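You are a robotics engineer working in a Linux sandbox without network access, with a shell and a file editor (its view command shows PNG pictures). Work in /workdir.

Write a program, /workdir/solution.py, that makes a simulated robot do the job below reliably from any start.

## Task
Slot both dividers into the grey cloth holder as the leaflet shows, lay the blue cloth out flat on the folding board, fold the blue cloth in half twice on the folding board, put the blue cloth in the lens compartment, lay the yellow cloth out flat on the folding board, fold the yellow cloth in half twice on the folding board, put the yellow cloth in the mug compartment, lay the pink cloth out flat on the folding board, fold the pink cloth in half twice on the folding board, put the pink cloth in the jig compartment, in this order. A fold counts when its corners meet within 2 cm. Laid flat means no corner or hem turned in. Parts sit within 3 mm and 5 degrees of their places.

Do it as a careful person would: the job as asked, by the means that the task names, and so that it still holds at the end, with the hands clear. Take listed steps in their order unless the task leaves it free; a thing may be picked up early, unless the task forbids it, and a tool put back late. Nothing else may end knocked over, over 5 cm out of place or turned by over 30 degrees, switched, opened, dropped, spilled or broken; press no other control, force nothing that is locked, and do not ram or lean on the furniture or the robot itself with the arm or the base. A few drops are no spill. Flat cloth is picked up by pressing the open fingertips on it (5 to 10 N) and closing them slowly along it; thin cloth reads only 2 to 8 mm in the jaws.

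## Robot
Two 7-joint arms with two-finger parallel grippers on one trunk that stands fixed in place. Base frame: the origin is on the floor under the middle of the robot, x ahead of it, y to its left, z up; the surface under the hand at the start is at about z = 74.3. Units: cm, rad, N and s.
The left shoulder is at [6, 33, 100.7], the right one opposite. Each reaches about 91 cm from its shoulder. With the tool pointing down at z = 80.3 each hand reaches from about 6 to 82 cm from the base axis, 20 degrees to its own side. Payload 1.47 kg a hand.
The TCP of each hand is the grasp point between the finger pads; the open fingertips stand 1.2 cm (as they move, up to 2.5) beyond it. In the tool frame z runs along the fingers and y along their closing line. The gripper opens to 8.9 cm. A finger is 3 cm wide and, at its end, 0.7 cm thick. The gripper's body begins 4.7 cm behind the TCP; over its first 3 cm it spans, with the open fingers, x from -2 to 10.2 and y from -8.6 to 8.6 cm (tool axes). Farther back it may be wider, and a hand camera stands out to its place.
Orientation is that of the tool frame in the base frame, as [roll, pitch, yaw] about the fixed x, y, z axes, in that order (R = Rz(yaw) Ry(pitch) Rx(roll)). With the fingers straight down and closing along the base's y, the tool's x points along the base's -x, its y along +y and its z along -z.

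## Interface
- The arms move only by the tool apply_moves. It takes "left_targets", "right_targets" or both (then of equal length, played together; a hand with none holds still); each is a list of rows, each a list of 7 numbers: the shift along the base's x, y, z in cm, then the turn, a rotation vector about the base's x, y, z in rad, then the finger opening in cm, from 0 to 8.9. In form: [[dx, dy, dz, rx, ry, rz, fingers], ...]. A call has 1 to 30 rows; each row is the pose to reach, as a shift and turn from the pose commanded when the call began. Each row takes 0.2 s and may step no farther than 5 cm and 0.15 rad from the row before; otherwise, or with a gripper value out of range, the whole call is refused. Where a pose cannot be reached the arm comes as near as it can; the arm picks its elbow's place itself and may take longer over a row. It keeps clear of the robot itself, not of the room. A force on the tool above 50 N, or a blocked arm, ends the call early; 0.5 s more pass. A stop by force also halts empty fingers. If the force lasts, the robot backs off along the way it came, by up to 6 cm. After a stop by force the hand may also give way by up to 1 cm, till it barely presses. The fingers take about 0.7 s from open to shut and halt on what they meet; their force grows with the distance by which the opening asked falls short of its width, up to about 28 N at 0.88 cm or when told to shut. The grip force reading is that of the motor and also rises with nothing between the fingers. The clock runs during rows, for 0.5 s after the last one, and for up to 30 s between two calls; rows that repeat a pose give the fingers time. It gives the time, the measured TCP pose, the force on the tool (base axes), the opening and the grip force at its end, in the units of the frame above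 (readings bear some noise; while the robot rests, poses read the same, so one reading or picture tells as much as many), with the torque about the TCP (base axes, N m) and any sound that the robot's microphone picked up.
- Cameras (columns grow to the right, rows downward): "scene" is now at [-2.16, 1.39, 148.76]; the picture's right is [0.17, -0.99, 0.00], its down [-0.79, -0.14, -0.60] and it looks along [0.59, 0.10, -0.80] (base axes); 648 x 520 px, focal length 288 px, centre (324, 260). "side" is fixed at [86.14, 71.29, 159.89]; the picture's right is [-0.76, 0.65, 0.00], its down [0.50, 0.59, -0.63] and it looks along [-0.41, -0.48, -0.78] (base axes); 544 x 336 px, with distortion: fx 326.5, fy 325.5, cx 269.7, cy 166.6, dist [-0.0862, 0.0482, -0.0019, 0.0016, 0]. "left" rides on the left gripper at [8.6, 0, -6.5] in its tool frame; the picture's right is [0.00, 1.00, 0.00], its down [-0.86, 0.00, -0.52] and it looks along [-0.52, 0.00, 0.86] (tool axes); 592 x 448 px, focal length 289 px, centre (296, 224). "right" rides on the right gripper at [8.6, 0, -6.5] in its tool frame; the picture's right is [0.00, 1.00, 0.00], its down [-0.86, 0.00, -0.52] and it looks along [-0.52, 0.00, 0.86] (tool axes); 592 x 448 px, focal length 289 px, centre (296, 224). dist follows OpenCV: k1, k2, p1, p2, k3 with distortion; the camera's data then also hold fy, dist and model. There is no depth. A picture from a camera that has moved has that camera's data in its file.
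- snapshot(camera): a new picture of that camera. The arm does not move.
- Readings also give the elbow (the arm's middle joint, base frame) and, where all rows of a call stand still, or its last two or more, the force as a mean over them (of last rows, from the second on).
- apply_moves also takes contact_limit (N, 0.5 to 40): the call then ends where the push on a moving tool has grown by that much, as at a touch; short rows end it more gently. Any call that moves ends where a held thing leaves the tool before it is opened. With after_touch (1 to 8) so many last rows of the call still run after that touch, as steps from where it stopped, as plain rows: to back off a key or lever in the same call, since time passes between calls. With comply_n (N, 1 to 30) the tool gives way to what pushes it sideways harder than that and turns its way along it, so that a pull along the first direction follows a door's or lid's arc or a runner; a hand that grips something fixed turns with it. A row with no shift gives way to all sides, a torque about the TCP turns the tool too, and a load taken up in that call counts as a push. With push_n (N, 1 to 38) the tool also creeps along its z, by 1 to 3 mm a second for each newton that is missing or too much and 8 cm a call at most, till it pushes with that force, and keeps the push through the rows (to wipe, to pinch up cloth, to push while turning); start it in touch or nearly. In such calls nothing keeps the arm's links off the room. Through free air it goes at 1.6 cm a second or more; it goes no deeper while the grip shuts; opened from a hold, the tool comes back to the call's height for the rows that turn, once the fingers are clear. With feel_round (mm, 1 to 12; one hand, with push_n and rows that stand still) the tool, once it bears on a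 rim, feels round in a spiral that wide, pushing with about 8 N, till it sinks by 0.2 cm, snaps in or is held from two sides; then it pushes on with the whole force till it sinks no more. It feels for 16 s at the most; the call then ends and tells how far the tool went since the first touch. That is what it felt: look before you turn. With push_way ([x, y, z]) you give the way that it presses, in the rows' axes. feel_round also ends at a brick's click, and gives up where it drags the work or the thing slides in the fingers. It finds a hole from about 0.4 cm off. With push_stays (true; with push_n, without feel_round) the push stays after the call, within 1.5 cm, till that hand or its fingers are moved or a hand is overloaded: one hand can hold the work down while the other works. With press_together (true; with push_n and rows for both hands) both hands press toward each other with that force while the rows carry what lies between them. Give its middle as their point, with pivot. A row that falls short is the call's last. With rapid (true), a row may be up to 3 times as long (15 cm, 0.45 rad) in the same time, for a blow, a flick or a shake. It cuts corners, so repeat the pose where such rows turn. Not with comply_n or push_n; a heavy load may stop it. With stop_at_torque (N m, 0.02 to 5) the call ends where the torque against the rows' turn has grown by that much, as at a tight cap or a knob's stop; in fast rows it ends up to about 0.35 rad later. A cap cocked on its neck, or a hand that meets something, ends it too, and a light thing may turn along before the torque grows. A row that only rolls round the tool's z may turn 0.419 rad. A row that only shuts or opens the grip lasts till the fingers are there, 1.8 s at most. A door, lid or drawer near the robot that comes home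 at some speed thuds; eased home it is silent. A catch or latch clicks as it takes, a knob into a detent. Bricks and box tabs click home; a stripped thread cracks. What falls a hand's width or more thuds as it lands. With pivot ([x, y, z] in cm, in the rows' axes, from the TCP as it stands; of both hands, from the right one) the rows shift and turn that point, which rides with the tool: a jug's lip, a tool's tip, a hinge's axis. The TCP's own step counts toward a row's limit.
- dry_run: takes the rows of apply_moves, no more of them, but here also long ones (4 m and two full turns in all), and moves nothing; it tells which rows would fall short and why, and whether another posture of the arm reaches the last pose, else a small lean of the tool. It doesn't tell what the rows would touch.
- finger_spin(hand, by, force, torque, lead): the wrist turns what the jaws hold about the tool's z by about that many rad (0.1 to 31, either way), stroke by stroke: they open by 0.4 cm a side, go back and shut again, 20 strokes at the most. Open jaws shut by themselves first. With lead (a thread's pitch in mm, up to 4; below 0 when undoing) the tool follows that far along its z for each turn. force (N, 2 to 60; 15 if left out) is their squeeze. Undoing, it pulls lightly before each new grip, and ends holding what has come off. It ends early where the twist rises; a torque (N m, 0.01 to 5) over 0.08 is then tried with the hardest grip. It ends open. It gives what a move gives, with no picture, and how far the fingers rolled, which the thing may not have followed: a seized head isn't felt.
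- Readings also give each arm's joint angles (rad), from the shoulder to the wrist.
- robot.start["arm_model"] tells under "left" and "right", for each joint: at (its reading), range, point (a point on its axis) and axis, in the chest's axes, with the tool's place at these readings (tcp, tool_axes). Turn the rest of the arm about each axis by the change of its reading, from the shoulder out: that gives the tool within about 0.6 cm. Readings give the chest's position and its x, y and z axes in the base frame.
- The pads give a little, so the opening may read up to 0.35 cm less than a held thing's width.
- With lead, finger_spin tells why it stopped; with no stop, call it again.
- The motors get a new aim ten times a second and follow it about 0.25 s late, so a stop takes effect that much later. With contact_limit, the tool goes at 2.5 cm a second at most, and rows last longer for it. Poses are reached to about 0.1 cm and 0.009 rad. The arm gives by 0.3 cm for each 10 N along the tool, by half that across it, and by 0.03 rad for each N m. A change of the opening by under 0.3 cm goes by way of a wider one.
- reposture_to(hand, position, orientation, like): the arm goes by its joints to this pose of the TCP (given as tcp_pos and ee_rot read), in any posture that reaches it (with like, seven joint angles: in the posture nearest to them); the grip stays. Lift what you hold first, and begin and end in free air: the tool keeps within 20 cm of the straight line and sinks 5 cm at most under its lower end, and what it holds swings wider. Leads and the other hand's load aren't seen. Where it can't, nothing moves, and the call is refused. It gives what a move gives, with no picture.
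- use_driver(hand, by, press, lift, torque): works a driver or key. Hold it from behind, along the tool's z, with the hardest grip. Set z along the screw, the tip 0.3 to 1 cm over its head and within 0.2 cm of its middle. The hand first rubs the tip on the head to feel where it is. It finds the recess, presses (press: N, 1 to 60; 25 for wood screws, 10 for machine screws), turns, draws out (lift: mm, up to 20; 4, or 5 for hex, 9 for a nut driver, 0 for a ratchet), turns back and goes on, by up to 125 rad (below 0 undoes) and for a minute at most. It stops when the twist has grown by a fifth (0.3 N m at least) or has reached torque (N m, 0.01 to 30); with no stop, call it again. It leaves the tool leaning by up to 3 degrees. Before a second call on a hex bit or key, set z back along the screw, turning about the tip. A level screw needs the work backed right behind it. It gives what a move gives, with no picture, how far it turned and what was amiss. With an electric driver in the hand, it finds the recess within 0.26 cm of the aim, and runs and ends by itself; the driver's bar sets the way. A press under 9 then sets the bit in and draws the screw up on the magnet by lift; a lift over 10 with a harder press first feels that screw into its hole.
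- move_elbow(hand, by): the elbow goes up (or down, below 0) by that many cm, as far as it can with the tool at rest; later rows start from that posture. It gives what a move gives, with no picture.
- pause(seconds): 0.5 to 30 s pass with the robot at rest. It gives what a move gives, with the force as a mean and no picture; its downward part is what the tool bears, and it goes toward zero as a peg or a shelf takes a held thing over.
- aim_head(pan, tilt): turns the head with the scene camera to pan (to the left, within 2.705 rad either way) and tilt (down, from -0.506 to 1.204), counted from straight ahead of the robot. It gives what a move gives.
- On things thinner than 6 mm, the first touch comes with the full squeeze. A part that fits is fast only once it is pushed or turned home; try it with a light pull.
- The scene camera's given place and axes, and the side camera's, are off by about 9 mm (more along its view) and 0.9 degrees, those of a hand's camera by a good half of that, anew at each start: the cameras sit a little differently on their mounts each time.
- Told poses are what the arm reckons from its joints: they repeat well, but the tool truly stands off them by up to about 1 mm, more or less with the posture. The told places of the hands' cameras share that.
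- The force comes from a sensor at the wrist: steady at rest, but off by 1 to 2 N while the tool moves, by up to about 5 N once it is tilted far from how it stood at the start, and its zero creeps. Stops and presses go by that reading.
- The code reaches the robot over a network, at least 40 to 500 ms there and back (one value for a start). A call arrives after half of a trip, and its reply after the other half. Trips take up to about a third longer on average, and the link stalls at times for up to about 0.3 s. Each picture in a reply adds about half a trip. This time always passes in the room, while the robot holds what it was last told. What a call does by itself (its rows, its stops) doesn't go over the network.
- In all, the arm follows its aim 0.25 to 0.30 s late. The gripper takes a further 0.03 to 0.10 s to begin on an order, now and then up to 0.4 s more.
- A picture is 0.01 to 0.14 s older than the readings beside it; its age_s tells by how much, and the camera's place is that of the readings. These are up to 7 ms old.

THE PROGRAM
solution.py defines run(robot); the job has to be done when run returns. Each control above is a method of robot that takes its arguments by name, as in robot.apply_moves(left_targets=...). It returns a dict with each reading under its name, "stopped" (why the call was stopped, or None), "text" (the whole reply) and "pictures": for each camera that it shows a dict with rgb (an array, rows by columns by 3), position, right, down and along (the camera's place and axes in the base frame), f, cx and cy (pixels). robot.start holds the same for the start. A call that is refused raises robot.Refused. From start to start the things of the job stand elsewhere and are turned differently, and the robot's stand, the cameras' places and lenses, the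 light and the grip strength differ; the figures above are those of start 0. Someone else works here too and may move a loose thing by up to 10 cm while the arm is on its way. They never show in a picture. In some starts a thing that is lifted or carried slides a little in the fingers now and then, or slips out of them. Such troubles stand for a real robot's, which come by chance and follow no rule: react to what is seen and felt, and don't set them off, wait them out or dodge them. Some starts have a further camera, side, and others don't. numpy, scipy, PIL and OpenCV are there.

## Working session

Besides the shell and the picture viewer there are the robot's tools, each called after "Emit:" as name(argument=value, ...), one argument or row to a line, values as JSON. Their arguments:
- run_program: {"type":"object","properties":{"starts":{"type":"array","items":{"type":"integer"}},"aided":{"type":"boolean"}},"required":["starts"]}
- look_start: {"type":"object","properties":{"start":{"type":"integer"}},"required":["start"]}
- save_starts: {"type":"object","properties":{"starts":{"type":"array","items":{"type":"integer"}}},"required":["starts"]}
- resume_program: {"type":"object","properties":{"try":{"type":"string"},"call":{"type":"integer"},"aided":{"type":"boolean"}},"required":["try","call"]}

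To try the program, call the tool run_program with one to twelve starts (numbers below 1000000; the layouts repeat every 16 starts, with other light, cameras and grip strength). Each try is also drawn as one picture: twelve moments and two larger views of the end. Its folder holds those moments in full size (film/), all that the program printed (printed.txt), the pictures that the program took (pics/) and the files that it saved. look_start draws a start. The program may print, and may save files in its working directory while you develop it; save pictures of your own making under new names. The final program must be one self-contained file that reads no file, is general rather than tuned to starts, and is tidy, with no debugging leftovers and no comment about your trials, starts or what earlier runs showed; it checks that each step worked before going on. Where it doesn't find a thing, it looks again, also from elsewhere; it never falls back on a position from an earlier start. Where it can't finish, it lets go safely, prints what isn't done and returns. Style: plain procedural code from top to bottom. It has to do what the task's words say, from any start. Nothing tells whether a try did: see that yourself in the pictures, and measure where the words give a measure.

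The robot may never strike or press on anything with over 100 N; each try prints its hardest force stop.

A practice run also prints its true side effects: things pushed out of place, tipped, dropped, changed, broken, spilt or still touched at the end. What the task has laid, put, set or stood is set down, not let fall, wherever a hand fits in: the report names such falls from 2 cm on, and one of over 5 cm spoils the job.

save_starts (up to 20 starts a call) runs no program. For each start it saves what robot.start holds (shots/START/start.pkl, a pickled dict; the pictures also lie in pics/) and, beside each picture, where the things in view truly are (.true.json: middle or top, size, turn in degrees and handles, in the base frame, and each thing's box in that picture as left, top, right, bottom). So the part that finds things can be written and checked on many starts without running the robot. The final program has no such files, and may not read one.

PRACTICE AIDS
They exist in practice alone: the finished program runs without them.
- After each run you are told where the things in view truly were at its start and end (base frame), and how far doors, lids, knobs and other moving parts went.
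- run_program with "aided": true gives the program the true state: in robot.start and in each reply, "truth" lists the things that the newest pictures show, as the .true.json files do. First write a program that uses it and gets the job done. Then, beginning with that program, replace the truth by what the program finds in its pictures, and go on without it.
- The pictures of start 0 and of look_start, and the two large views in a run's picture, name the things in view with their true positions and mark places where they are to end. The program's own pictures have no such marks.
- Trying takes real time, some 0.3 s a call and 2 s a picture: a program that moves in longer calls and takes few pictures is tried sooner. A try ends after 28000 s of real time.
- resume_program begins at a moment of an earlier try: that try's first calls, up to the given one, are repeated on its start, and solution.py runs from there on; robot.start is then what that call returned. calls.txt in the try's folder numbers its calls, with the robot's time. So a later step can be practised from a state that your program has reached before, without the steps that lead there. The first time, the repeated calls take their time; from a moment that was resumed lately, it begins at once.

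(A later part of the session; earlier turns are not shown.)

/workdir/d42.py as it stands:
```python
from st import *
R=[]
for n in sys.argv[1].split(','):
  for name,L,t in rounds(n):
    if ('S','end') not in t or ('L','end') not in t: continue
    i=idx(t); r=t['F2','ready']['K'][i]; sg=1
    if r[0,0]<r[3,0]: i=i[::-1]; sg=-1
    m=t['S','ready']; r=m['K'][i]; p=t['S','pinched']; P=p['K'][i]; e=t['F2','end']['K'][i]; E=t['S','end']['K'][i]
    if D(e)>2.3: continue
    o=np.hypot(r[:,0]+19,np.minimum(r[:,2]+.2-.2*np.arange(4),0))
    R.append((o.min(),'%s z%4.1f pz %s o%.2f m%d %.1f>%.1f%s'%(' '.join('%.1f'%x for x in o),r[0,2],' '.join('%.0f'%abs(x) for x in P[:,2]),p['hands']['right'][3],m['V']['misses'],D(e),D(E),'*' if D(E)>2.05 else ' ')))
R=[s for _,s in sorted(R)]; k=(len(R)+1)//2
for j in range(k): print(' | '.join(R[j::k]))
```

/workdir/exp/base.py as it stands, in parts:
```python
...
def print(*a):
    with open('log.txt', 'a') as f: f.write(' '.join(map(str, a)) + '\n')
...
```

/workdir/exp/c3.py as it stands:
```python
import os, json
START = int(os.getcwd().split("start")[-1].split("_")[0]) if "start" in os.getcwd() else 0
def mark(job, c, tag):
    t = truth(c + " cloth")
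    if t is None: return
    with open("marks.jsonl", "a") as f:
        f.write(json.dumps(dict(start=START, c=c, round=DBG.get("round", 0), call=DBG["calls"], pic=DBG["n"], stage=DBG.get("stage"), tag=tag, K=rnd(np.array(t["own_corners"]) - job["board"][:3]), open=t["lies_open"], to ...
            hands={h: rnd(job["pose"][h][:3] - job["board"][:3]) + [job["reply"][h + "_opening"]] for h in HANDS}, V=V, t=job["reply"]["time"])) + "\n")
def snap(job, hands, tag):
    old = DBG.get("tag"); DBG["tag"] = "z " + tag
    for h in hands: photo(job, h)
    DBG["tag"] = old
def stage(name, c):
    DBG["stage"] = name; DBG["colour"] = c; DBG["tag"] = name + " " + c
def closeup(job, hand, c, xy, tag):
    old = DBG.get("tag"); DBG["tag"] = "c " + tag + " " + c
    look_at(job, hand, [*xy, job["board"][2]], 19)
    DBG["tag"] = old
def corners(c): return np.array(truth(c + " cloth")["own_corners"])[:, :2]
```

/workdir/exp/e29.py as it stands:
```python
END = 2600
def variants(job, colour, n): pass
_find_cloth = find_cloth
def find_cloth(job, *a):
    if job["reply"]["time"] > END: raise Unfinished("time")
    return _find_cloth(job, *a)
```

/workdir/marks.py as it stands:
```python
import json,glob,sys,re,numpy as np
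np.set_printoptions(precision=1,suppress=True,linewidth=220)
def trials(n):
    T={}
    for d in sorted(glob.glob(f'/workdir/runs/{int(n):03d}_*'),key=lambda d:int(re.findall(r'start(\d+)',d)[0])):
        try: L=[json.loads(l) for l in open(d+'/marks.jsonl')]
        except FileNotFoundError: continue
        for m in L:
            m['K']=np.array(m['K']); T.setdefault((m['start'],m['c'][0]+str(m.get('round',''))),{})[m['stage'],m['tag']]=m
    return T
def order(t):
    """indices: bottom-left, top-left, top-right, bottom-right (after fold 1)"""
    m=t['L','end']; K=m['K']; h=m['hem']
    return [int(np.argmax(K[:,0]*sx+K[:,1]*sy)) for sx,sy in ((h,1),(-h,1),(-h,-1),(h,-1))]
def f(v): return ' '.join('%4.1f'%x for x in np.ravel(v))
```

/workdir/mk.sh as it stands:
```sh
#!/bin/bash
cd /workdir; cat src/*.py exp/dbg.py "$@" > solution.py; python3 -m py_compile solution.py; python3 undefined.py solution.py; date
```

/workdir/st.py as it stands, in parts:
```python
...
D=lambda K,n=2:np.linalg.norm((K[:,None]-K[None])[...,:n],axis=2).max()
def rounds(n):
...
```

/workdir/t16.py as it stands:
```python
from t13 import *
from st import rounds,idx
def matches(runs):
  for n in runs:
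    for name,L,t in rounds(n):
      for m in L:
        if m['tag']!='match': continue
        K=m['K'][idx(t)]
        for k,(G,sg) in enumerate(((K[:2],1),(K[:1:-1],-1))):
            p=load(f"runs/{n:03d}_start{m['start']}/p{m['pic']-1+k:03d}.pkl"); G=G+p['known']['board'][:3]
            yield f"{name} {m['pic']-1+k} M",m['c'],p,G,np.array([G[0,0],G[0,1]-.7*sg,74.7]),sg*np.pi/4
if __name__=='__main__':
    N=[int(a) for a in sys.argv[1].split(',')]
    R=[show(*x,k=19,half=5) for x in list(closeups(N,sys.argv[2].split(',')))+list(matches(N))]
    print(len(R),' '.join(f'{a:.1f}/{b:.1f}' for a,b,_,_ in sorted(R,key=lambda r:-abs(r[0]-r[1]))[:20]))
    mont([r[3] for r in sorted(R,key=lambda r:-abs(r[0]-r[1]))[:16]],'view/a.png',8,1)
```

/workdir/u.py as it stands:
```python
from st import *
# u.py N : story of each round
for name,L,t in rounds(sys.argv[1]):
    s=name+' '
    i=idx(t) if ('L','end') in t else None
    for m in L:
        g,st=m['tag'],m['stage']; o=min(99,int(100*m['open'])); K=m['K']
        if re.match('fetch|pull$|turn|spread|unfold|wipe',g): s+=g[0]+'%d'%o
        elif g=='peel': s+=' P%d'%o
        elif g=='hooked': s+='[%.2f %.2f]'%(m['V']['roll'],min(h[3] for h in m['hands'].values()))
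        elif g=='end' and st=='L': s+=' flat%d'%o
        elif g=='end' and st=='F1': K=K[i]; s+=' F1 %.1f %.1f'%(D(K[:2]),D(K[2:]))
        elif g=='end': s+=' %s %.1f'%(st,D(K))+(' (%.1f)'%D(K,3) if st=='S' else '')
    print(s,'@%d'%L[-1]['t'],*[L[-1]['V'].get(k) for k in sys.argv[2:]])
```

```bash
cd /workdir && ./mk.sh exp/c3.py exp/e29.py && timeout 500 python3 fake.py; cat st.py; cat t21.py
```

```text
undefined set() unused {'layout', 'closeup', '_photo', 'traced'}
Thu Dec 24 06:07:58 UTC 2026
lay unfinished time
F1 ok 1 100s
peel ok None 135s
unfold ok None 196s
F2 ok None 311s
S ok False 366s
peel ok None 132s
unfold ok None 222s
F2 ok None 312s
S ok False 397s
match ok True 59s
from marks import *
D=lambda K,n=2:np.linalg.norm((K[:,None]-K[None])[...,:n],axis=2).max()
def rounds(n):
    for d in sorted(glob.glob(f'/workdir/runs/{int(n):03d}_*'),key=lambda d:int(d.split('start')[-1])):
        try: A=[json.loads(l) for l in open(d+'/marks.jsonl')]
        except FileNotFoundError: continue
        for m in A: m['K']=np.array(m['K'])
        for c in ('blue','yellow','pink'):
            for r in range(20):
                L=[m for m in A if m['c']==c and m['round']==r]
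                if L: yield '%3d%s%d'%(L[0]['start'],c[0],r),L,{(m['stage'],m['tag']):m for m in L}
def idx(t):
    K=t['L','end']['K']; return [int(np.argmax(K[:,0]*sx+K[:,1]*sy)) for sx,sy in ((-1,1),(1,1),(1,-1),(-1,-1))]
if __name__=='__main__':
  for name,L,t in rounds(sys.argv[1]):
    acts=''.join(m['tag'][0]+('%d'%min(99,100*m['open']) if len(sys.argv)>2 else '') for m in L if m['stage']=='L' and re.match('fetch|pull$|turn|spread|unfold|wipe|comb|over',m['tag']))
    s=name+' %-6s'%acts
    if ('L','end') in t: s+=' %.2f'%t['L','end']['open']; i=idx(t)
    if ('F1','end') in t:
        K=t['F1','end']['K'][i]; s+=' F1 %s |%s z%.1f'%(f((K[1]-K[0])[:2]),f((K[2]-K[3])[:2]),K[:,2].max())
    elif ('F1','servo') in t: V=t['F1','servo']['V']; s+=' abort %s %s'%(f(V['seen_left']),f(V['seen_right']))
    if ('F2','end') in t:
        K=t['F2','end']['K'][i]; s+=' F2 %s z%.1f D %.1f'%(f((K[3]-K[0])[:2]),K[:,2].max(),D(K))
    if ('S','end') in t: K=t['S','end']['K']; s+=' S %.1f (%.1f)'%(D(K),D(K,3))
    print(s,'@%d'%L[-1]['t'],*[L[-1]['V'].get(k) for k in sys.argv[3:]])
from t16 import *
R={'F2':[],'S':[]}
for st in R:
  for name,c,p,G,place,out in closeups([int(x) for x in sys.argv[1].split(',')],[st]):
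    g=gap_between(layer_corners(p,c,place,out)); d=np.linalg.norm((G[:,None]-G[None])[...,:2],axis=2).max()
    R[st].append((round(float(g),1),round(float(d),1),name))
  print(st,' '.join('%.1f/%.1f%s'%(g,d,'*'+n if d>2.04 and g<2.1 else '') for g,d,n in sorted(R[st])))
```

```bash
cd /workdir && cat > d45.py <<'E'
from st import *
for st,h in (('F2','left'),('S','right')):
  R=[]
  for n in sys.argv[1].split(','):
    for name,L,t in rounds(n):
      if (st,'pat') not in t or (st,'end') not in t: continue
      m=t[st,'pat']; K=t[st,'end']['K']; g=t.get((st,'gap'),{}).get('V',{}).get('gap',-1)
      R.append((D(K),'%.1f/%.1f:%.2f'%(D(K),g,m['hands'][h][2])))
  print(st,' '.join(s for _,s in sorted(R)))
E
python3 d45.py 53,54,55; python3 t21.py 53,54,55
```

```text
F2 0.5/0.4:0.50 0.7/0.9:0.52 0.7/0.4:0.48 0.8/0.8:0.39 0.8/0.9:0.52 0.9/0.8:0.53 0.9/0.8:0.53 0.9/0.6:0.50 0.9/0.8:0.51 0.9/0.7:0.61 1.0/1.0:0.50 1.0/0.8:0.53 1.0/0.9:0.46 1.0/1.1:0.51 1.1/1.0:0.56 1.1/0.3:0.55 1.2/0.6:0.46 1.2/1.2:0.44 1.2/1.2:0.50 1.2/1.1:0.49 1.2/1.1:0.51 1.2/0.4:0.41 1.3/0.5:0.52 1.3/1.3:0.49 1.3/1.3:0.50 1.3/0.9:0.51 1.3/1.2:0.49 1.3/1.4:0.50 1.3/0.4:0.65 1.3/1.2:0.48 1.4/0.8:0.50 1.4/1.4:0.51 1.4/0.5:0.59 1.4/0.8:0.43 1.4/1.1:0.46 1.4/1.5:0.43 1.5/1.2:0.51 1.6/1.4:0.48 1.6/1.5:0.51 1.6/0.8:0.55 1.7/1.6:0.47 1.7/0.6:0.52 1.7/0.6:0.51 1.7/0.8:0.60 1.7/1.6:0.55 1.7/1.4:0.51 1.8/1.8:0.51 2.0/2.2:0.53 2.1/2.1:0.50 2.1/1.7:0.47 2.1/2.0:0.55 2.2/2.3:0.62 2.2/1.6:0.48 2.4/2.0:0.51 2.4/2.5:0.53 2.6/-1.0:0.52 2.6/2.6:0.51 2.7/0.8:0.46 2.7/1.5:0.57 2.9/3.0:0.50 3.1/2.3:0.60 3.6/1.0:0.68 4.8/0.9:0.46 12.8/-1.0:0.53
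S 0.5/0.5:0.59 0.7/0.6:0.59 0.7/0.7:0.60 0.8/0.1:0.65 0.8/0.6:0.56 0.9/0.6:0.57 1.0/0.9:0.52 1.0/0.9:0.58 1.0/0.9:0.57 1.1/0.5:0.66 1.1/0.9:0.58 1.1/0.6:0.59 1.1/0.2:0.66 1.1/0.6:0.64 1.1/0.8:0.61 1.1/1.2:0.47 1.2/1.2:0.61 1.3/0.4:0.53 1.3/1.4:0.56 1.4/0.1:0.56 1.4/1.3:0.58 1.4/1.4:0.60 1.5/0.7:0.60 1.5/1.6:0.59 1.5/1.5:0.58 1.6/1.3:0.61 1.6/0.8:0.57 1.6/1.5:0.60 1.6/0.2:0.59 1.7/1.6:0.48 1.7/1.2:0.51 1.8/1.3:0.61 1.8/1.8:0.55 1.9/1.2:0.64 2.0/2.1:0.43 2.1/2.1:0.55 2.1/2.1:0.64 2.1/1.2:0.53 2.1/2.2:0.53 2.2/1.6:0.63 2.3/0.0:0.46 2.4/1.5:0.63 2.5/2.4:1.39 2.5/3.2:0.58 2.6/2.6:0.62 2.7/1.7:0.32 2.7/2.1:0.33 2.7/2.8:0.56 3.1/1.8:0.52 3.5/0.3:0.53 4.1/0.1:0.65Traceback (most recent call last):
  File "/workdir/t21.py", line 4, in <module>
    for name,c,p,G,place,out in closeups([int(x) for x in sys.argv[1].split(',')],[st]):
                                ~~~~~~~~^^^^^^^^^^^^^^^^^^^^^^^^^^^^^^^^^^^^^^^^^^^^^^^
  File "/workdir/t13.py", line 8, in closeups
    M=[m for m in map(json.loads,open(d+'/marks.jsonl')) if (m['stage'],m['tag'])==('L','end')]
                                 ~~~~^^^^^^^^^^^^^^^^^^
FileNotFoundError: [Errno 2] No such file or directory: 'runs/053_start194/marks.jsonl'
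```

```bash
cd /workdir && rm -rf src_056 && cp -r src src_056; df -h /workdir | tail -1; du -sh runs
```

```text
/dev/vda        252G   16G   66G  20% /
14G	runs
```

Emit:
run_program(
  starts=[240,241,242,244,245,246,247,249,251,253,254,255],
  aided=true,
)

```text
start 240: the program ran to its end; ended at 2616 s after 1253 calls; force stops 0; side effects: none; picture: runs/056_start240/film.png
truly, at the start (base frame, cm): green divider middle [69.0, 13.5, 76.6], turned -90.0 degrees; orange divider middle [73.0, 13.5, 76.6], turned -90.0 degrees; blue cloth middle [42.8, 45.5, 75.4], its own corners [[48.0, 37.5, 75.8], [54.5, 53.0, 74.2], [35.3, 55.5, 74.1], [33.3, 38.0, 74.4]], 47% lying open; folding board top [50.0, 13.5, 74.3], turned 90.0 degrees; lens compartment top [43.9, -14.9, 74.4], turned 90.0 degrees; yellow cloth middle [54.8, 43.5, 75.5], its own corners [[49.5, 34.4, 74.1], [58.7, 34.6, 74.1], [60.0, 50.8, 74.1], [49.6, 49.1, 74.1]], 31% lying open; mug compartment top [43.9, -32.1, 74.4], turned 90.0 degrees; pink cloth middle [71.2, 47.3, 75.2], its own corners [[81.6, 38.4, 74.7], [78.9, 58.6, 74.1], [64.5, 56.0, 74.1], [61.1, 38.2, 74.1]], 51% lying open; jig compartment top [61.1, -14.9, 74.4], turned 90.0 degrees
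truly, at the end (base frame, cm): green divider middle [52.5, -23.6, 76.6], turned -90.0 degrees; orange divider middle [52.5, -23.5, 76.6], turned -180.0 degrees; blue cloth middle [43.3, -16.1, 75.0], its own corners [[37.8, -9.2, 75.7], [37.1, -10.6, 75.1], [37.3, -10.0, 75.0], [38.0, -9.8, 74.5]], 25% lying open; folding board top [50.0, 13.5, 74.3], turned 90.0 degrees; lens compartment top [43.9, -14.9, 74.4], turned 90.0 degrees; yellow cloth middle [43.3, -32.5, 75.0], its own corners [[36.7, -26.3, 74.8], [37.4, -26.8, 74.5], [38.5, -25.4, 75.0], [37.9, -27.6, 75.1]], 27% lying open; mug compartment top [43.9, -32.1, 74.4], turned 90.0 degrees; pink cloth middle [49.8, 14.1, 74.5], its own corners [[37.2, 0.1, 74.6], [62.8, 2.1, 74.6], [62.3, 26.5, 74.4], [36.9, 25.4, 74.4]], 99% lying open; jig compartment top [61.1, -14.9, 74.4], turned 90.0 degrees; leaflet middle [88.6, 15.2, 87.3], turned -96.0 degrees
Stopped, as time. Not done: lay out, fold and stow the pink cloth

start 241: the program ran to its end; ended at 1761 s after 847 calls; force stops 0; side effects: none; picture: runs/056_start241/film.png
truly, at the start (base frame, cm): green divider middle [69.0, -1.5, 76.6], turned -90.0 degrees; orange divider middle [77.2, 0.7, 76.2], turned -89.0 degrees; blue cloth middle [42.3, 26.6, 75.4], its own corners [[49.4, 18.3, 74.1], [53.6, 33.0, 77.0], [33.2, 36.2, 74.1], [31.7, 15.2, 74.2]], 53% lying open; folding board top [50.0, -1.5, 74.3], turned 90.0 degrees; lens compartment top [43.9, -29.9, 74.4], turned 90.0 degrees; yellow cloth middle [54.8, 28.6, 75.5], its own corners [[49.1, 19.6, 74.1], [58.7, 19.6, 74.1], [60.0, 35.8, 74.1], [49.7, 34.2, 74.1]], 31% lying open; mug compartment top [43.9, -47.1, 74.4], turned 90.0 degrees; pink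 cloth middle [73.4, 33.4, 74.1], its own corners [[85.0, 18.2, 74.1], [88.5, 44.0, 74.2], [62.5, 47.7, 74.1], [59.8, 22.5, 76.7]], 100% lying open; jig compartment top [61.1, -29.9, 74.4], turned 90.0 degrees
truly, at the end (base frame, cm): green divider middle [52.5, -38.6, 76.6], turned -90.0 degrees; orange divider middle [52.5, -38.5, 76.6], turned -180.0 degrees; blue cloth middle [43.5, -30.7, 74.9], its own corners [[37.9, -23.9, 75.9], [37.5, -24.1, 74.8], [37.7, -24.2, 74.7], [37.7, -25.0, 74.5]], 27% lying open; folding board top [50.0, -1.5, 74.3], turned 90.0 degrees; lens compartment top [43.9, -29.9, 74.4], turned 90.0 degrees; yellow cloth middle [44.5, -47.8, 75.2], its own corners [[50.9, -42.3, 74.7], [50.3, -45.3, 74.5], [50.3, -41.9, 74.5], [51.0, -43.1, 74.9]], 26% lying open; mug compartment top [43.9, -47.1, 74.4], turned 90.0 degrees; pink cloth middle [61.3, -30.6, 75.1], its own corners [[54.6, -35.3, 75.1], [54.9, -36.0, 74.6], [54.8, -35.8, 74.5], [56.1, -36.1, 74.5]], 26% lying open; jig compartment top [61.1, -29.9, 74.4], turned 90.0 degrees

start 242: the program ran to its end; ended at 2120 s after 933 calls; force stops 0; side effects: none; picture: runs/056_start242/film.png
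truly, at the start (base frame, cm): green divider middle [59.0, -21.5, 76.6], turned -90.0 degrees; orange divider middle [63.0, -21.5, 76.6], turned -90.0 degrees; blue cloth middle [33.2, 11.3, 75.5], its own corners [[40.1, 2.6, 77.0], [45.5, 19.4, 74.2], [25.6, 20.7, 74.1], [27.1, 0.9, 74.3]], 44% lying open; folding board top [40.0, -21.5, 74.3], turned 90.0 degrees; lens compartment top [33.9, -49.9, 74.4], turned 90.0 degrees; yellow cloth middle [44.8, 8.5, 75.5], its own corners [[39.1, -0.5, 74.1], [48.6, -0.4, 74.1], [50.0, 15.8, 74.1], [39.6, 14.2, 74.1]], 31% lying open; mug compartment top [33.9, -67.1, 74.4], turned 90.0 degrees; pink cloth middle [63.1, 11.6, 74.2], its own corners [[75.2, -3.1, 74.1], [77.8, 22.6, 74.2], [51.7, 25.6, 74.1], [49.7, 0.0, 76.1]], 100% lying open; jig compartment top [51.1, -49.9, 74.4], turned 90.0 degrees; leaflet middle [75.1, -25.7, 87.3], turned -92.0 degrees
truly, at the end (base frame, cm): green divider middle [42.5, -58.5, 76.6], turned -90.0 degrees; orange divider middle [42.5, -58.5, 76.6], turned -180.0 degrees; blue cloth middle [34.1, -50.4, 75.1], its own corners [[40.3, -44.3, 74.5], [40.4, -45.1, 75.1], [39.4, -44.7, 75.6], [40.3, -45.4, 74.5]], 26% lying open; folding board top [40.0, -21.5, 74.3], turned 90.0 degrees; lens compartment top [33.9, -49.9, 74.4], turned 90.0 degrees; yellow cloth middle [33.2, -68.0, 75.1], its own corners [[28.0, -61.7, 75.0], [27.2, -62.4, 75.5], [27.5, -62.1, 75.9], [27.4, -62.3, 75.4]], 27% lying open; mug compartment top [33.9, -67.1, 74.4], turned 90.0 degrees; pink cloth middle [50.1, -50.9, 74.9], its own corners [[45.0, -44.4, 75.4], [44.3, -44.7, 75.1], [44.3, -44.6, 74.9], [44.6, -44.2, 74.5]], 26% lying open; jig compartment top [51.1, -49.9, 74.4], turned 90.0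 degrees

start 244: the program ran to its end; ended at 2621 s after 1243 calls; force stops 0; side effects: none; picture: runs/056_start244/film.png
truly, at the start (base frame, cm): green divider middle [64.0, -6.5, 76.6], turned -90.0 degrees; orange divider middle [67.9, -6.8, 76.6], turned -90.0 degrees; blue cloth middle [35.3, 20.9, 75.2], its own corners [[38.3, 11.7, 74.1], [44.9, 29.6, 76.2], [28.0, 30.6, 74.1], [25.9, 11.8, 74.3]], 50% lying open; folding board top [45.0, -6.5, 74.3], turned 90.0 degrees; lens compartment top [38.9, -34.9, 74.4], turned 90.0 degrees; yellow cloth middle [49.8, 23.5, 75.5], its own corners [[44.6, 14.4, 74.1], [53.7, 14.6, 74.1], [55.0, 30.8, 74.1], [44.6, 29.2, 74.1]], 31% lying open; mug compartment top [38.9, -52.1, 74.4], turned 90.0 degrees; pink cloth middle [69.0, 25.9, 74.1], its own corners [[83.0, 12.9, 74.1], [82.2, 38.8, 74.2], [55.9, 38.3, 74.1], [56.7, 12.6, 74.2]], 100% lying open; jig compartment top [56.1, -34.9, 74.4], turned 90.0 degrees
truly, at the end (base frame, cm): green divider middle [47.5, -43.5, 76.6], turned -90.0 degrees; orange divider middle [47.5, -43.5, 76.6], turned -180.0 degrees; blue cloth middle [39.3, -34.2, 75.0], its own corners [[45.9, -28.1, 74.6], [45.5, -28.3, 74.8], [44.4, -28.0, 74.8], [44.5, -28.2, 74.5]], 27% lying open; folding board top [45.0, -6.5, 74.3], turned 90.0 degrees; lens compartment top [38.9, -34.9, 74.4], turned 90.0 degrees; yellow cloth middle [46.1, -6.4, 74.6], its own corners [[51.0, 5.2, 74.8], [55.0, -18.3, 75.3], [33.6, -15.3, 75.4], [36.4, 7.0, 75.6]], 84% lying open; mug compartment top [38.9, -52.1, 74.4], turned 90.0 degrees; pink cloth middle [69.0, 25.8, 74.1], its own corners [[83.0, 12.9, 74.1], [82.2, 38.8, 74.2], [55.9, 38.3, 74.1], [56.9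, 12.4, 74.2]], 100% lying open; jig compartment top [56.1, -34.9, 74.4], turned 90.0 degrees; leaflet middle [82.6, -12.2, 87.3], turned -94.0 degrees
Stopped, as time. Not done: lay out, fold and stow the yellow cloth; lay out, fold and stow the pink cloth

start 245: the program ran to its end; ended at 2105 s after 1018 calls; force stops 0; side effects: none; picture: runs/056_start245/film.png
truly, at the start (base frame, cm): green divider middle [64.0, 3.5, 76.6], turned -90.0 degrees; orange divider middle [68.0, 3.5, 76.6], turned -90.0 degrees; blue cloth middle [35.7, 30.3, 75.4], its own corners [[42.7, 25.4, 74.1], [43.9, 39.5, 76.7], [27.9, 39.1, 74.1], [29.2, 20.8, 74.1]], 44% lying open; folding board top [45.0, 3.5, 74.3], turned 90.0 degrees; lens compartment top [38.9, -24.9, 74.4], turned 90.0 degrees; yellow cloth middle [49.8, 33.5, 75.5], its own corners [[44.1, 24.5, 74.1], [53.7, 24.6, 74.1], [55.0, 40.8, 74.1], [44.6, 39.2, 74.1]], 31% lying open; mug compartment top [38.9, -42.1, 74.4], turned 90.0 degrees; pink cloth middle [65.0, 32.4, 75.5], its own corners [[60.4, 24.2, 74.1], [67.0, 21.6, 74.2], [68.9, 42.7, 74.3], [59.6, 39.9, 74.1]], 32% lying open; jig compartment top [56.1, -24.9, 74.4], turned 90.0 degrees; leaflet middle [82.9, -2.6, 87.3], turned -90.0 degrees
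truly, at the end (base frame, cm): green divider middle [47.5, -33.5, 76.6], turned -90.0 degrees; orange divider middle [47.6, -33.4, 76.6], turned 180.0 degrees; blue cloth middle [38.8, -23.9, 75.2], its own corners [[33.8, -18.0, 76.1], [32.9, -20.0, 74.5], [32.8, -19.8, 74.6], [33.2, -18.3, 74.6]], 26% lying open; folding board top [45.0, 3.5, 74.3], turned 90.0 degrees; lens compartment top [38.9, -24.9, 74.4], turned 90.0 degrees; yellow cloth middle [39.2, -42.7, 75.0], its own corners [[45.2, -37.0, 75.3], [45.4, -37.2, 74.5], [45.0, -36.6, 74.7], [45.7, -36.4, 74.9]], 27% lying open; mug compartment top [38.9, -42.1, 74.4], turned 90.0 degrees; pink cloth middle [56.9, -25.4, 74.9], its own corners [[50.2, -31.6, 75.0], [50.4, -31.0, 74.7], [50.8, -30.8, 75.4], [50.3, -30.3, 75.2]], 27% lying open; jig compartment top [56.1, -24.9, 74.4], turned 90.0 degrees

start 246: the program ran to its end; ended at 1936 s after 834 calls; force stops 0; side effects: none; picture: runs/056_start246/film.png
truly, at the start (base frame, cm): green divider middle [69.0, 3.5, 76.6], turned -90.0 degrees; orange divider middle [73.0, 3.5, 76.6], turned -90.0 degrees; blue cloth middle [42.0, 37.3, 75.3], its own corners [[48.7, 29.6, 74.1], [53.2, 46.7, 74.4], [34.3, 47.1, 76.3], [33.0, 29.3, 74.4]], 50% lying open; folding board top [50.0, 3.5, 74.3], turned 90.0 degrees; lens compartment top [43.9, -24.9, 74.4], turned 90.0 degrees; yellow cloth middle [54.8, 33.5, 75.5], its own corners [[49.1, 24.6, 74.1], [58.7, 24.6, 74.1], [60.0, 40.8, 74.1], [49.6, 39.2, 74.1]], 31% lying open; mug compartment top [43.9, -42.1, 74.4], turned 90.0 degrees; pink cloth middle [73.8, 37.7, 75.2], its own corners [[82.4, 28.5, 74.1], [82.1, 48.1, 74.1], [66.2, 46.8, 74.1], [63.6, 29.1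, 74.1]], 50% lying open; jig compartment top [61.1, -24.9, 74.4], turned 90.0 degrees
truly, at the end (base frame, cm): green divider middle [52.5, -33.5, 76.6], turned -90.0 degrees; orange divider middle [52.5, -33.5, 76.6], turned -180.0 degrees; blue cloth middle [44.4, -24.4, 75.0], its own corners [[49.4, -18.4, 75.7], [50.7, -18.2, 74.5], [50.8, -18.8, 74.8], [50.1, -18.9, 74.9]], 26% lying open; folding board top [50.0, 3.5, 74.3], turned 90.0 degrees; lens compartment top [43.9, -24.9, 74.4], turned 90.0 degrees; yellow cloth middle [43.1, -42.5, 74.9], its own corners [[36.9, -36.8, 75.6], [36.4, -37.9, 75.4], [37.0, -36.5, 74.9], [36.9, -36.1, 74.8]], 28% lying open; mug compartment top [43.9, -42.1, 74.4], turned 90.0 degrees; pink cloth middle [61.7, -25.4, 74.9], its own corners [[55.6, -31.1, 75.7], [55.7, -31.3, 75.1], [55.6, -31.4, 75.0], [56.0, -31.6, 74.5]], 27% lying open; jig compartment top [61.1, -24.9, 74.4], turned 90.0 degrees

start 247: the program ran to its end; ended at 2645 s after 1248 calls; force stops 0; side effects: none; picture: runs/056_start247/film.png
truly, at the start (base frame, cm): green divider middle [64.0, -1.5, 76.6], turned -90.0 degrees; orange divider middle [68.0, -1.5, 76.6], turned -90.0 degrees; blue cloth middle [37.6, 30.0, 75.6], its own corners [[44.1, 23.2, 76.3], [49.0, 38.5, 75.2], [30.2, 40.3, 75.3], [29.0, 19.4, 74.8]], 44% lying open; folding board top [45.0, -1.5, 74.3], turned 90.0 degrees; lens compartment top [38.9, -29.9, 74.4], turned 90.0 degrees; yellow cloth middle [49.8, 28.5, 75.5], its own corners [[44.1, 19.5, 74.1], [53.7, 19.6, 74.1], [55.0, 35.8, 74.1], [44.6, 34.2, 74.1]], 31% lying open; mug compartment top [38.9, -47.1, 74.4], turned 90.0 degrees; pink cloth middle [67.1, 31.9,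 75.2], its own corners [[75.2, 23.7, 74.6], [74.8, 41.8, 74.1], [57.6, 40.5, 74.1], [57.9, 22.5, 74.1]], 47% lying open; jig compartment top [56.1, -29.9, 74.4], turned 90.0 degrees
truly, at the end (base frame, cm): green divider middle [47.5, -38.5, 76.6], turned -90.0 degrees; orange divider middle [47.5, -38.4, 76.6], turned 180.0 degrees; blue cloth middle [37.9, -30.3, 74.9], its own corners [[32.0, -24.3, 76.0], [31.8, -24.5, 74.9], [31.7, -24.5, 74.7], [32.0, -24.5, 74.5]], 26% lying open; folding board top [45.0, -1.5, 74.3], turned 90.0 degrees; lens compartment top [38.9, -29.9, 74.4], turned 90.0 degrees; yellow cloth middle [38.0, -47.1, 75.0], its own corners [[32.4, -40.3, 75.1], [34.0, -43.0, 74.5], [32.6, -40.6, 74.5], [32.0, -41.0, 74.9]], 26% lying open; mug compartment top [38.9, -47.1, 74.4], turned 90.0 degrees; pink cloth middle [47.0, -3.0, 74.7], its own corners [[34.3, 9.4, 74.4], [58.6, 10.1, 74.4], [57.3, -14.6, 74.4], [34.2, -14.1, 74.4]], 92% lying open; jig compartment top [56.1, -29.9, 74.4], turned 90.0 degrees; leaflet middle [81.4, 4.8, 87.3], turned -89.0 degrees
Stopped, as time. Not done: lay out, fold and stow the pink cloth

start 249: the program ran to its end; ended at 2638 s after 1098 calls; force stops 0; side effects: none; picture: runs/056_start249/film.png
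truly, at the start (base frame, cm): green divider middle [64.0, 3.5, 76.6], turned -90.0 degrees; orange divider middle [68.0, 3.5, 76.6], turned -90.0 degrees; blue cloth middle [37.0, 33.9, 75.4], its own corners [[42.7, 26.2, 76.0], [48.3, 42.3, 74.6], [28.1, 43.3, 74.1], [29.0, 24.6, 74.4]], 47% lying open; folding board top [45.0, 3.5, 74.3], turned 90.0 degrees; lens compartment top [38.9, -24.9, 74.4], turned 90.0 degrees; yellow cloth middle [49.8, 33.5, 75.5], its own corners [[44.1, 24.5, 74.1], [53.7, 24.6, 74.1], [55.0, 40.8, 74.1], [44.6, 39.1, 74.1]], 31% lying open; mug compartment top [38.9, -42.1, 74.4], turned 90.0 degrees; pink cloth middle [64.9, 33.7, 75.3], its own corners [[73.5, 23.5, 74.1], [72.9, 44.3, 74.1], [57.2, 42.9, 74.1], [55.4, 26.8, 74.1]], 49% lying open; jig compartment top [56.1, -24.9, 74.4], turned 90.0 degrees; leaflet middle [80.6, -7.6, 87.3], turned -93.0 degrees
truly, at the end (base frame, cm): green divider middle [47.5, -33.5, 76.6], turned -90.0 degrees; orange divider middle [47.6, -33.4, 76.6], turned 180.0 degrees; blue cloth middle [38.7, -25.8, 75.0], its own corners [[46.2, -20.3, 74.8], [45.4, -20.6, 74.5], [44.5, -20.4, 75.9], [45.0, -20.2, 75.0]], 26% lying open; folding board top [45.0, 3.5, 74.3], turned 90.0 degrees; lens compartment top [38.9, -24.9, 74.4], turned 90.0 degrees; yellow cloth middle [45.3, 3.4, 74.8], its own corners [[54.4, -8.6, 74.4], [56.7, 16.8, 74.4], [31.6, 13.8, 74.4], [39.8, -8.8, 74.5]], 82% lying open; mug compartment top [38.9, -42.1, 74.4], turned 90.0 degrees; pink cloth middle [64.9, 33.6, 75.2], its own corners [[73.5, 23.5, 74.1], [72.9, 44.3, 74.1], [56.9, 43.1, 74.1], [59.7, 23.8, 74.1]], 50% lying open; jig compartment top [56.1, -24.9, 74.4], turned 90.0 degrees; leaflet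 middle [80.6, -7.6, 87.3], turned -93.0 degrees
Stopped, as time. Not done: lay out, fold and stow the yellow cloth; lay out, fold and stow the pink cloth

start 251: the program ran to its end; ended at 2619 s after 1081 calls; force stops 0; side effects: none; picture: runs/056_start251/film.png
truly, at the start (base frame, cm): green divider middle [64.0, 3.5, 76.6], turned -90.0 degrees; orange divider middle [68.0, 3.5, 76.6], turned -90.0 degrees; blue cloth middle [36.4, 34.9, 75.3], its own corners [[41.1, 26.5, 74.4], [48.0, 43.2, 74.9], [29.7, 45.4, 76.1], [30.5, 22.5, 74.1]], 52% lying open; folding board top [45.0, 3.5, 74.3], turned 90.0 degrees; lens compartment top [38.9, -24.9, 74.4], turned 90.0 degrees; yellow cloth middle [49.8, 33.5, 75.5], its own corners [[44.3, 24.4, 74.1], [53.7, 24.6, 74.1], [55.0, 40.8, 74.1], [44.6, 39.2, 74.1]], 31% lying open; mug compartment top [38.9, -42.1, 74.4], turned 90.0 degrees; pink cloth middle [66.8, 37.7, 75.2], its own corners [[75.6, 28.6, 74.1], [74.5, 48.2, 74.1], [59.5, 47.0, 74.1], [56.8, 28.6, 74.1]], 50% lying open; jig compartment top [56.1, -24.9, 74.4], turned 90.0 degrees
truly, at the end (base frame, cm): green divider middle [47.5, -33.6, 76.6], turned -90.0 degrees; orange divider middle [47.5, -33.5, 76.6], turned 180.0 degrees; blue cloth middle [37.9, -24.6, 75.1], its own corners [[32.2, -17.3, 74.8], [34.1, -18.3, 74.6], [32.6, -18.4, 74.7], [33.7, -17.8, 75.0]], 27% lying open; folding board top [45.0, 3.5, 74.3], turned 90.0 degrees; lens compartment top [38.9, -24.9, 74.4], turned 90.0 degrees; yellow cloth middle [38.5, -41.5, 75.0], its own corners [[33.7, -35.0, 74.8], [32.5, -35.7, 74.8], [32.5, -35.8, 74.5], [32.3, -36.1, 74.5]], 27% lying open; mug compartment top [38.9, -42.1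, 74.4], turned 90.0 degrees; pink cloth middle [43.9, 3.0, 74.5], its own corners [[57.3, 16.2, 74.4], [57.2, -9.2, 74.4], [31.8, -9.5, 74.5], [31.7, 15.0, 75.1]], 99% lying open; jig compartment top [56.1, -24.9, 74.4], turned 90.0 degrees; leaflet middle [83.2, 7.8, 87.3], turned -88.0 degrees
Stopped, as time. Not done: lay out, fold and stow the pink cloth

start 253: the program ran to its end; ended at 2671 s after 1211 calls; force stops 0; side effects: none; picture: runs/056_start253/film.png
truly, at the start (base frame, cm): green divider middle [59.0, -31.5, 76.6], turned -90.0 degrees; orange divider middle [63.0, -31.5, 76.6], turned -90.0 degrees; blue cloth middle [34.0, 3.1, 75.6], its own corners [[41.7, -4.7, 76.8], [45.8, 12.1, 74.1], [25.0, 10.7, 75.1], [26.9, -10.1, 74.3]], 52% lying open; folding board top [40.0, -31.5, 74.3], turned 90.0 degrees; lens compartment top [33.9, -59.9, 74.4], turned 90.0 degrees; yellow cloth middle [44.8, -1.5, 75.5], its own corners [[39.0, -10.4, 74.1], [48.7, -10.4, 74.1], [50.0, 5.8, 74.1], [39.6, 4.2, 74.1]], 31% lying open; mug compartment top [33.9, -77.1, 74.4], turned 90.0 degrees; pink cloth middle [60.9, 2.4, 75.3], its own corners [[67.2, -5.4, 75.4], [72.3, 10.6, 74.1], [51.2, 9.8, 74.4], [50.9, -7.6, 74.1]], 48% lying open; jig compartment top [51.1, -59.9, 74.4], turned 90.0 degrees; leaflet middle [79.0, -22.8, 87.3], turned -83.0 degrees
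truly, at the end (base frame, cm): green divider middle [42.5, -68.5, 76.6], turned -90.0 degrees; orange divider middle [42.5, -68.4, 76.6], turned -180.0 degrees; blue cloth middle [33.0, -61.2, 74.9], its own corners [[27.1, -54.2, 75.1], [28.0, -54.3, 74.7], [28.1, -55.2, 76.1], [28.0, -55.2, 75.2]], 27% lying open; folding board top [40.0, -31.5, 74.3], turned 90.0 degrees; lens compartment top [33.9, -59.9, 74.4], turned 90.0 degrees; yellow cloth middle [43.9, -35.3, 75.0], its own corners [[39.2, -50.9, 74.1], [48.0, -45.5, 74.6], [53.2, -21.9, 74.4], [32.4, -30.6, 74.4]], 68% lying open; mug compartment top [33.9, -77.1, 74.4], turned 90.0 degrees; pink cloth middle [60.9, 2.4, 75.2], its own corners [[67.2, -5.4, 75.4], [72.3, 10.6, 74.1], [51.2, 9.8, 74.6], [50.5, -7.6, 74.1]], 49% lying open; jig compartment top [51.1, -59.9, 74.4], turned 90.0 degrees; leaflet middle [79.0, -22.8, 87.3], turned -83.0 degrees
Stopped, as time. Not done: lay out, fold and stow the yellow cloth; lay out, fold and stow the pink cloth

start 254: the program ran to its end; ended at 2614 s after 1207 calls; force stops 0; side effects: none; picture: runs/056_start254/film.png
truly, at the start (base frame, cm): green divider middle [69.0, 8.5, 76.6], turned -90.0 degrees; orange divider middle [73.0, 8.5, 76.6], turned -90.0 degrees; blue cloth middle [44.8, 41.0, 75.8], its own corners [[53.0, 32.8, 74.2], [53.5, 50.0, 76.5], [38.2, 51.1, 74.1], [38.3, 29.9, 74.1]], 46% lying open; folding board top [50.0, 8.5, 74.3], turned 90.0 degrees; lens compartment top [43.9, -19.9, 74.4], turned 90.0 degrees; yellow cloth middle [54.8, 38.5, 75.5], its own corners [[49.7, 29.2, 74.1], [58.7, 29.6, 74.1], [60.0, 45.8, 74.1], [49.6, 44.2, 74.1]], 31% lying open; mug compartment top [43.9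, -37.1, 74.4], turned 90.0 degrees; pink cloth middle [73.5, 41.4, 74.1], its own corners [[89.7, 31.4, 74.1], [83.7, 56.6, 74.2], [58.4, 50.8, 75.1], [63.9, 26.1, 74.2]], 100% lying open; jig compartment top [61.1, -19.9, 74.4], turned 90.0 degrees
truly, at the end (base frame, cm): green divider middle [52.5, -28.5, 76.6], turned -90.0 degrees; orange divider middle [52.5, -28.4, 76.6], turned -180.0 degrees; blue cloth middle [56.1, 8.3, 74.8], its own corners [[63.0, 21.7, 74.5], [61.2, 17.9, 75.9], [61.2, -4.1, 74.8], [61.7, -4.3, 74.5]], 48% lying open; folding board top [50.0, 8.5, 74.3], turned 90.0 degrees; lens compartment top [43.9, -19.9, 74.4], turned 90.0 degrees; yellow cloth middle [54.7, 37.7, 75.4], its own corners [[50.8, 27.4, 74.1], [59.7, 28.6, 74.1], [60.0, 45.8, 74.1], [48.2, 41.8, 74.1]], 33% lying open; mug compartment top [43.9, -37.1, 74.4], turned 90.0 degrees; pink cloth middle [73.5, 41.4, 74.1], its own corners [[89.7, 31.4, 74.1], [83.7, 56.6, 74.2], [58.3, 50.9, 74.1], [63.9, 26.1, 74.2]], 100% lying open; jig compartment top [61.1, -19.9, 74.4], turned 90.0 degrees; leaflet middle [87.1, 5.7, 87.3], turned -95.0 degrees
Stopped, as time. Not done: lay out, fold and stow the blue cloth; lay out, fold and stow the yellow cloth; lay out, fold and stow the pink cloth

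start 255: the program ran to its end; ended at 2429 s after 1175 calls; force stops 0; side effects: none; picture: runs/056_start255/film.png
truly, at the start (base frame, cm): green divider middle [74.0, 2.9, 76.6], turned -90.0 degrees; orange divider middle [78.0, 3.5, 76.6], turned -90.0 degrees; blue cloth middle [50.0, 34.2, 76.0], its own corners [[56.5, 25.9, 74.1], [60.2, 42.3, 75.9], [43.1, 44.4, 76.2], [41.4, 22.9, 74.1]], 49% lying open; folding board top [55.0, 3.5, 74.3], turned 90.0 degrees; lens compartment top [48.9, -24.9, 74.4], turned 90.0 degrees; yellow cloth middle [59.8, 33.5, 75.5], its own corners [[54.3, 24.4, 74.1], [63.7, 24.6, 74.1], [65.0, 40.8, 74.1], [54.6, 39.2, 74.1]], 31% lying open; mug compartment top [48.9, -42.1, 74.4], turned 90.0 degrees; pink cloth middle [75.5, 34.7, 75.2], its own corners [[86.0, 25.6, 74.7], [84.2, 45.4, 74.1], [66.3, 43.2, 74.1], [67.4, 24.5, 74.1]], 51% lying open; jig compartment top [66.1, -24.9, 74.4], turned 90.0 degrees
truly, at the end (base frame, cm): green divider middle [57.5, -33.6, 76.6], turned 90.0 degrees; orange divider middle [57.5, -33.5, 76.6], turned -180.0 degrees; blue cloth middle [48.6, -25.7, 74.9], its own corners [[43.0, -18.9, 75.5], [42.8, -19.0, 75.0], [42.4, -20.3, 74.9], [43.0, -19.7, 74.9]], 28% lying open; folding board top [55.0, 3.5, 74.3], turned 90.0 degrees; lens compartment top [48.9, -24.9, 74.4], turned 90.0 degrees; yellow cloth middle [49.7, -42.8, 75.0], its own corners [[54.7, -35.8, 74.9], [56.1, -36.8, 74.5], [56.0, -36.7, 74.7], [52.4, -36.8, 75.1]], 27% lying open; mug compartment top [48.9, -42.1, 74.4], turned 90.0 degrees; pink cloth middle [66.6, -25.1, 75.0], its own corners [[59.7, -30.8, 75.3], [60.5, -31.4, 74.9], [60.6, -30.5, 74.6], [61.2, -31.1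, 74.6]], 27% lying open; jig compartment top [66.1, -24.9, 74.4], turned 90.0 degrees
```

```bash
cd /workdir; python3 u.py 56 2>/dev/null | sed 's/\[[^]]*\]/./g' | cut -c1-200; python3 d42.py 56; python3 d45.py 56 | sed 's/:[0-9.]*//g'
```

```text
240b0 f47t60s84 flat99 F1 1.0 1.1 F2 1.7 S 1.6 (1.7) @534
240y0 f31s65t99s99 flat99 F1 0.3 1.6 P53. @870
240y1 s73 flat99 F1 1.7 1.4 @1069
240y2 t48 P51.s26t52s54t56s56t64s66t81s81t88s89t99s98t98s97t98s98t98s97t99s99 flat97 F1 0.5 1.9 F2 1.7 S 2.3 (2.3) @2471
240p0 f53t84s86 @2606
241b0 f53t91s92 flat99 F1 0.7 0.9 F2 0.9 S 1.1 (1.8) @604
241y0 f28t45s49t71s76 flat99 @967
241y1  flat98 F1 2.0 2.5 P53. @1141
241y2 s68 flat97 F1 1.5 2.7 F2 2.8 S 3.4 (3.4) @1420
241p0 f99t95s93 flat99 F1 0.7 0.3 F2 1.4 S 1.7 (1.8) @1759
242b0 f44s88 flat99 F1 1.1 0.6 F2 1.0 S 1.1 (1.6) @538
242y0 f32s59t88s84 flat99 F1 0.3 1.5 F2 13.8 P33. P32. @1004
242y1 t33s34t53s53t68s69t96s95 flat96 F1 0.4 1.0 F2 0.9 S 1.1 (1.2) @1728
242p0 f99t89s89 flat99 F1 0.3 0.4 F2 0.7 S 0.8 (1.0) @2116
244b0 f50s95 flat99 F1 1.6 0.4 F2 1.5 S 1.5 (1.5) @578
244y0 f31s57 flat99 F1 0.6 1.0 F2 2.3 S 2.4 (2.4)u26 P28. P43. @1088
244y1 s27t49s51t83s85 flat98 F1 2.1 1.6 P52. @1525
244y2 s78 flat99 F1 1.3 0.9 F2 1.5 S 3.4 (3.4)u26 P33.. P39... @2017
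244y3 t45s46t40s41t56s57t80s80t82s81t84 @2594
245b0 f44s80 flat99 F1 1.3 0.3 @825
245b1 t49 P51..s78 flat99 F1 0.9 1.5 F2 1.9 S 2.2 (2.7) @1212
245y0 f30s61t69s69 flat99 F1 1.9 0.6 F2 1.4 S 0.9 (0.9) @1681
245p0 f33s60t95s98 flat97 F1 0.8 1.8 F2 1.4 S 1.3 (1.3) @2103
246b0 f50s71t84s90 flat99 F1 0.4 0.9 F2 1.3 S 1.5 (1.8) @684
246y0 f32t72s75 flat99 F1 1.1 0.5 @975
246y1 t47 P51.s32t49s47 flat95 F1 0.6 1.1 F2 1.6 S 1.9 (2.0) @1517
246p0 f53t87s86 flat99 F1 1.3 1.0 F2 0.7 S 0.6 (1.4) @1932
247b0 f44t87s86 flat99 F1 0.5 1.1 F2 0.6 S 0.4 (1.5) @561
247y0 f33s66 flat98 F1 0.4 2.6 F2 3.3 P26... P45. @954
247y1 s72t97s98 flat98 F1 2.0 0.8 F2 2.2 S 3.1 (3.2) @1360
247p0 f49 flat98 F1 0.8 0.4 @1527
247p1 t47 P52.s80 flat99 F1 1.6 0.2 @1838
247p2 t47 P53...s27t28s31t37s37t35s37t36s35p35s35t46s47 @2635
249b0 f47s83 flat99 F1 1.6 0.4 F2 2.1 P27. P41.. @624
249b1 s80 flat98 F1 0.2 1.6 F2 2.1 P27... P36.. @1061
249b2 t36s36t39s39t35s36t46s46t72s74t81s81t86s86 flat98 F1 1.2 0.7 F2 1.3 S 1.7 (2.0) @2214
249y0 f32s70t69s70t65s68 @2626
251b0 f52s96 flat99 F1 0.5 1.1 F2 1.4 S 2.1 (2.2) @604
251y0 f32s56 flat97 F1 0.6 0.4 F2 1.7 S 1.8 (1.8) @989
251p0 f53t87s88 flat99 @1254
251p1  flat99 F1 1.1 1.4 F2 1.9 P28. P40... @1616
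251p2 t53s52t43s49t94s95 flat97 F1 0.8 0.9 @2165
251p3 t46 P52.s78 flat98 F1 2.6 1.5 P51.. @2506
251p4 s79 @2607
253b0 f52t73s75t83s85 flat99 F1 1.3 1.1 F2 1.5 S 2.7 (3.2)u28 P32.. P39... @1010
253b1 t43s44t48s49t59s59t96s96t96s96t97s96t95s96 flat96 F1 1.1 0.6 F2 2.6 P26. P49. @2117
253b2 s73 flat99 F1 0.4 1.7 F2 1.4 S 1.4 (1.7) @2509
253y0 f31t46s54 @2661
254b0 f46t82s83 flat99 F1 0.4 1.0 @480
254b1 t47 P52...s24t34s36t62s62t96 flat97 @1032
254b2  flat97 F1 1.8 0.2 F2 1.3 S 2.2 (2.4)u26 P48. @1362
254b3 s28t28s28t28s28t44s44t56s57t62s63t65s68t70s72t73s73t97 flat97 F1 1.1 0.8 F2 1.9 P25... P48.. @2602
255b0 f49t93s93 flat99 F1 1.0 1.1 F2 1.1 S 1.5 (1.6) @640
255y0 f34s63 flat99 F1 0.6 1.6 F2 0.8 S 3.3 (3.3)u26 P22... P31. @1144
255y1 t26s27t28s28t77s86t93s92t96s96t97s98t97s98 flat98 F1 3.0 0.3 F2 3.7 S 3.7 (3.7) @2059
255p0 f53t90s92 flat99 F1 1.7 0.9 F2 1.6 S 1.5 (1.7) @2426
2.0 2.3 1.3 1.0 z 0.0 pz 2 3 3 3 o0.43 m0 1.4>1.4  | 2.0 2.9 2.4 1.7 z-1.3 pz 2 2 3 4 o0.52 m0 1.9>2.2*
1.3 2.9 2.3 2.6 z-1.3 pz 1 3 3 4 o0.39 m0 2.2>3.1* | 2.6 1.8 2.7 3.0 z-1.5 pz 2 2 3 4 o0.45 m0 1.1>1.5 
1.5 1.7 1.3 1.7 z-1.0 pz 2 2 2 3 o0.44 m0 1.0>1.1  | 2.5 2.0 2.9 2.9 z-1.9 pz 1 2 3 4 o0.47 m0 1.5>3.4*
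1.3 1.8 2.1 2.7 z-1.0 pz 2 3 3 4 o0.48 m0 1.4>1.7  | 2.0 2.6 2.3 3.0 z-1.0 pz 2 3 3 4 o0.40 m0 1.7>1.8 
1.9 1.9 1.4 1.4 z-0.5 pz 2 3 2 3 o0.44 m0 0.9>1.1  | 2.0 2.7 2.5 2.5 z-1.6 pz 2 3 3 3 o0.39 m0 0.7>0.6 
2.3 2.6 1.4 3.1 z-1.8 pz 2 3 2 4 o0.49 m0 1.7>2.3* | 2.0 2.4 2.2 2.5 z-1.3 pz 2 2 2 3 o0.44 m0 0.7>0.8 
2.8 2.5 1.5 3.0 z-1.2 pz 2 3 2 3 o0.47 m0 1.6>1.9  | 2.2 2.7 2.7 2.2 z-2.1 pz 2 2 3 3 o0.43 m0 1.3>1.7 
2.3 1.6 1.9 1.7 z-1.1 pz 1 2 3 4 o0.49 m0 1.5>2.7* | 2.2 2.8 2.9 3.2 z-2.4 pz 1 1 3 3 o0.57 m1 1.5>1.5 
1.6 2.2 2.5 1.6 z-0.9 pz 2 3 3 3 o0.44 m0 1.4>0.9  | 2.2 3.0 2.7 3.3 z-1.1 pz 2 2 3 4 o0.39 m0 1.6>1.5 
2.7 2.3 1.6 2.7 z-1.8 pz 2 3 2 4 o0.49 m0 1.7>1.6  | 2.4 2.8 3.2 2.8 z-1.9 pz 2 3 4 4 o0.47 m0 1.4>2.1*
1.6 2.5 2.0 2.7 z-0.8 pz 2 3 3 4 o0.44 m0 1.3>1.5  | 2.9 2.9 2.5 2.6 z-1.8 pz 2 2 4 4 o0.53 m0 0.8>3.3*
1.8 2.5 2.6 1.6 z-0.7 pz 3 3 3 3 o0.44 m0 1.4>1.3  | 2.7 2.7 3.0 2.5 z-2.1 pz 1 3 3 4 o0.53 m0 1.3>2.2*
1.7 2.5 2.5 2.9 z-1.2 pz 2 3 3 4 o0.44 m0 0.9>1.1  | 2.9 2.7 2.6 3.0 z-1.8 pz 2 3 3 4 o0.45 m0 0.6>0.4 
F2 0.6/0.4 0.7/0.4 0.7/0.5 0.8/0.7 0.9/0.9 0.9/0.7 1.0/0.8 1.1/0.5 1.3/1.0 1.3/0.6 1.3/1.1 1.4/1.2 1.4/1.4 1.4/1.0 1.4/0.9 1.4/1.3 1.5/1.5 1.5/1.1 1.5/1.4 1.6/1.6 1.6/1.6 1.7/1.0 1.7/0.7 1.7/1.7 1.9/2.0 1.9/1.7 1.9/2.0 2.1/2.2 2.1/2.3 2.2/0.8 2.3/1.8 2.6/2.0 2.8/0.8 3.3/-1.0 3.7/0.8 13.8/-1.0
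S 0.4/0.4 0.6/0.4 0.8/0.3 0.9/0.8 1.1/0.8 1.1/0.5 1.1/0.8 1.3/0.9 1.4/1.4 1.5/1.3 1.5/1.6 1.5/1.5 1.5/1.0 1.6/1.0 1.7/0.9 1.7/1.5 1.8/1.3 1.9/1.8 2.1/1.5 2.2/0.8 2.2/0.1 2.3/1.9 2.4/2.0 2.7/2.3 3.1/0.8 3.3/0.0 3.4/2.4 3.4/0.9 3.7/1.6
```

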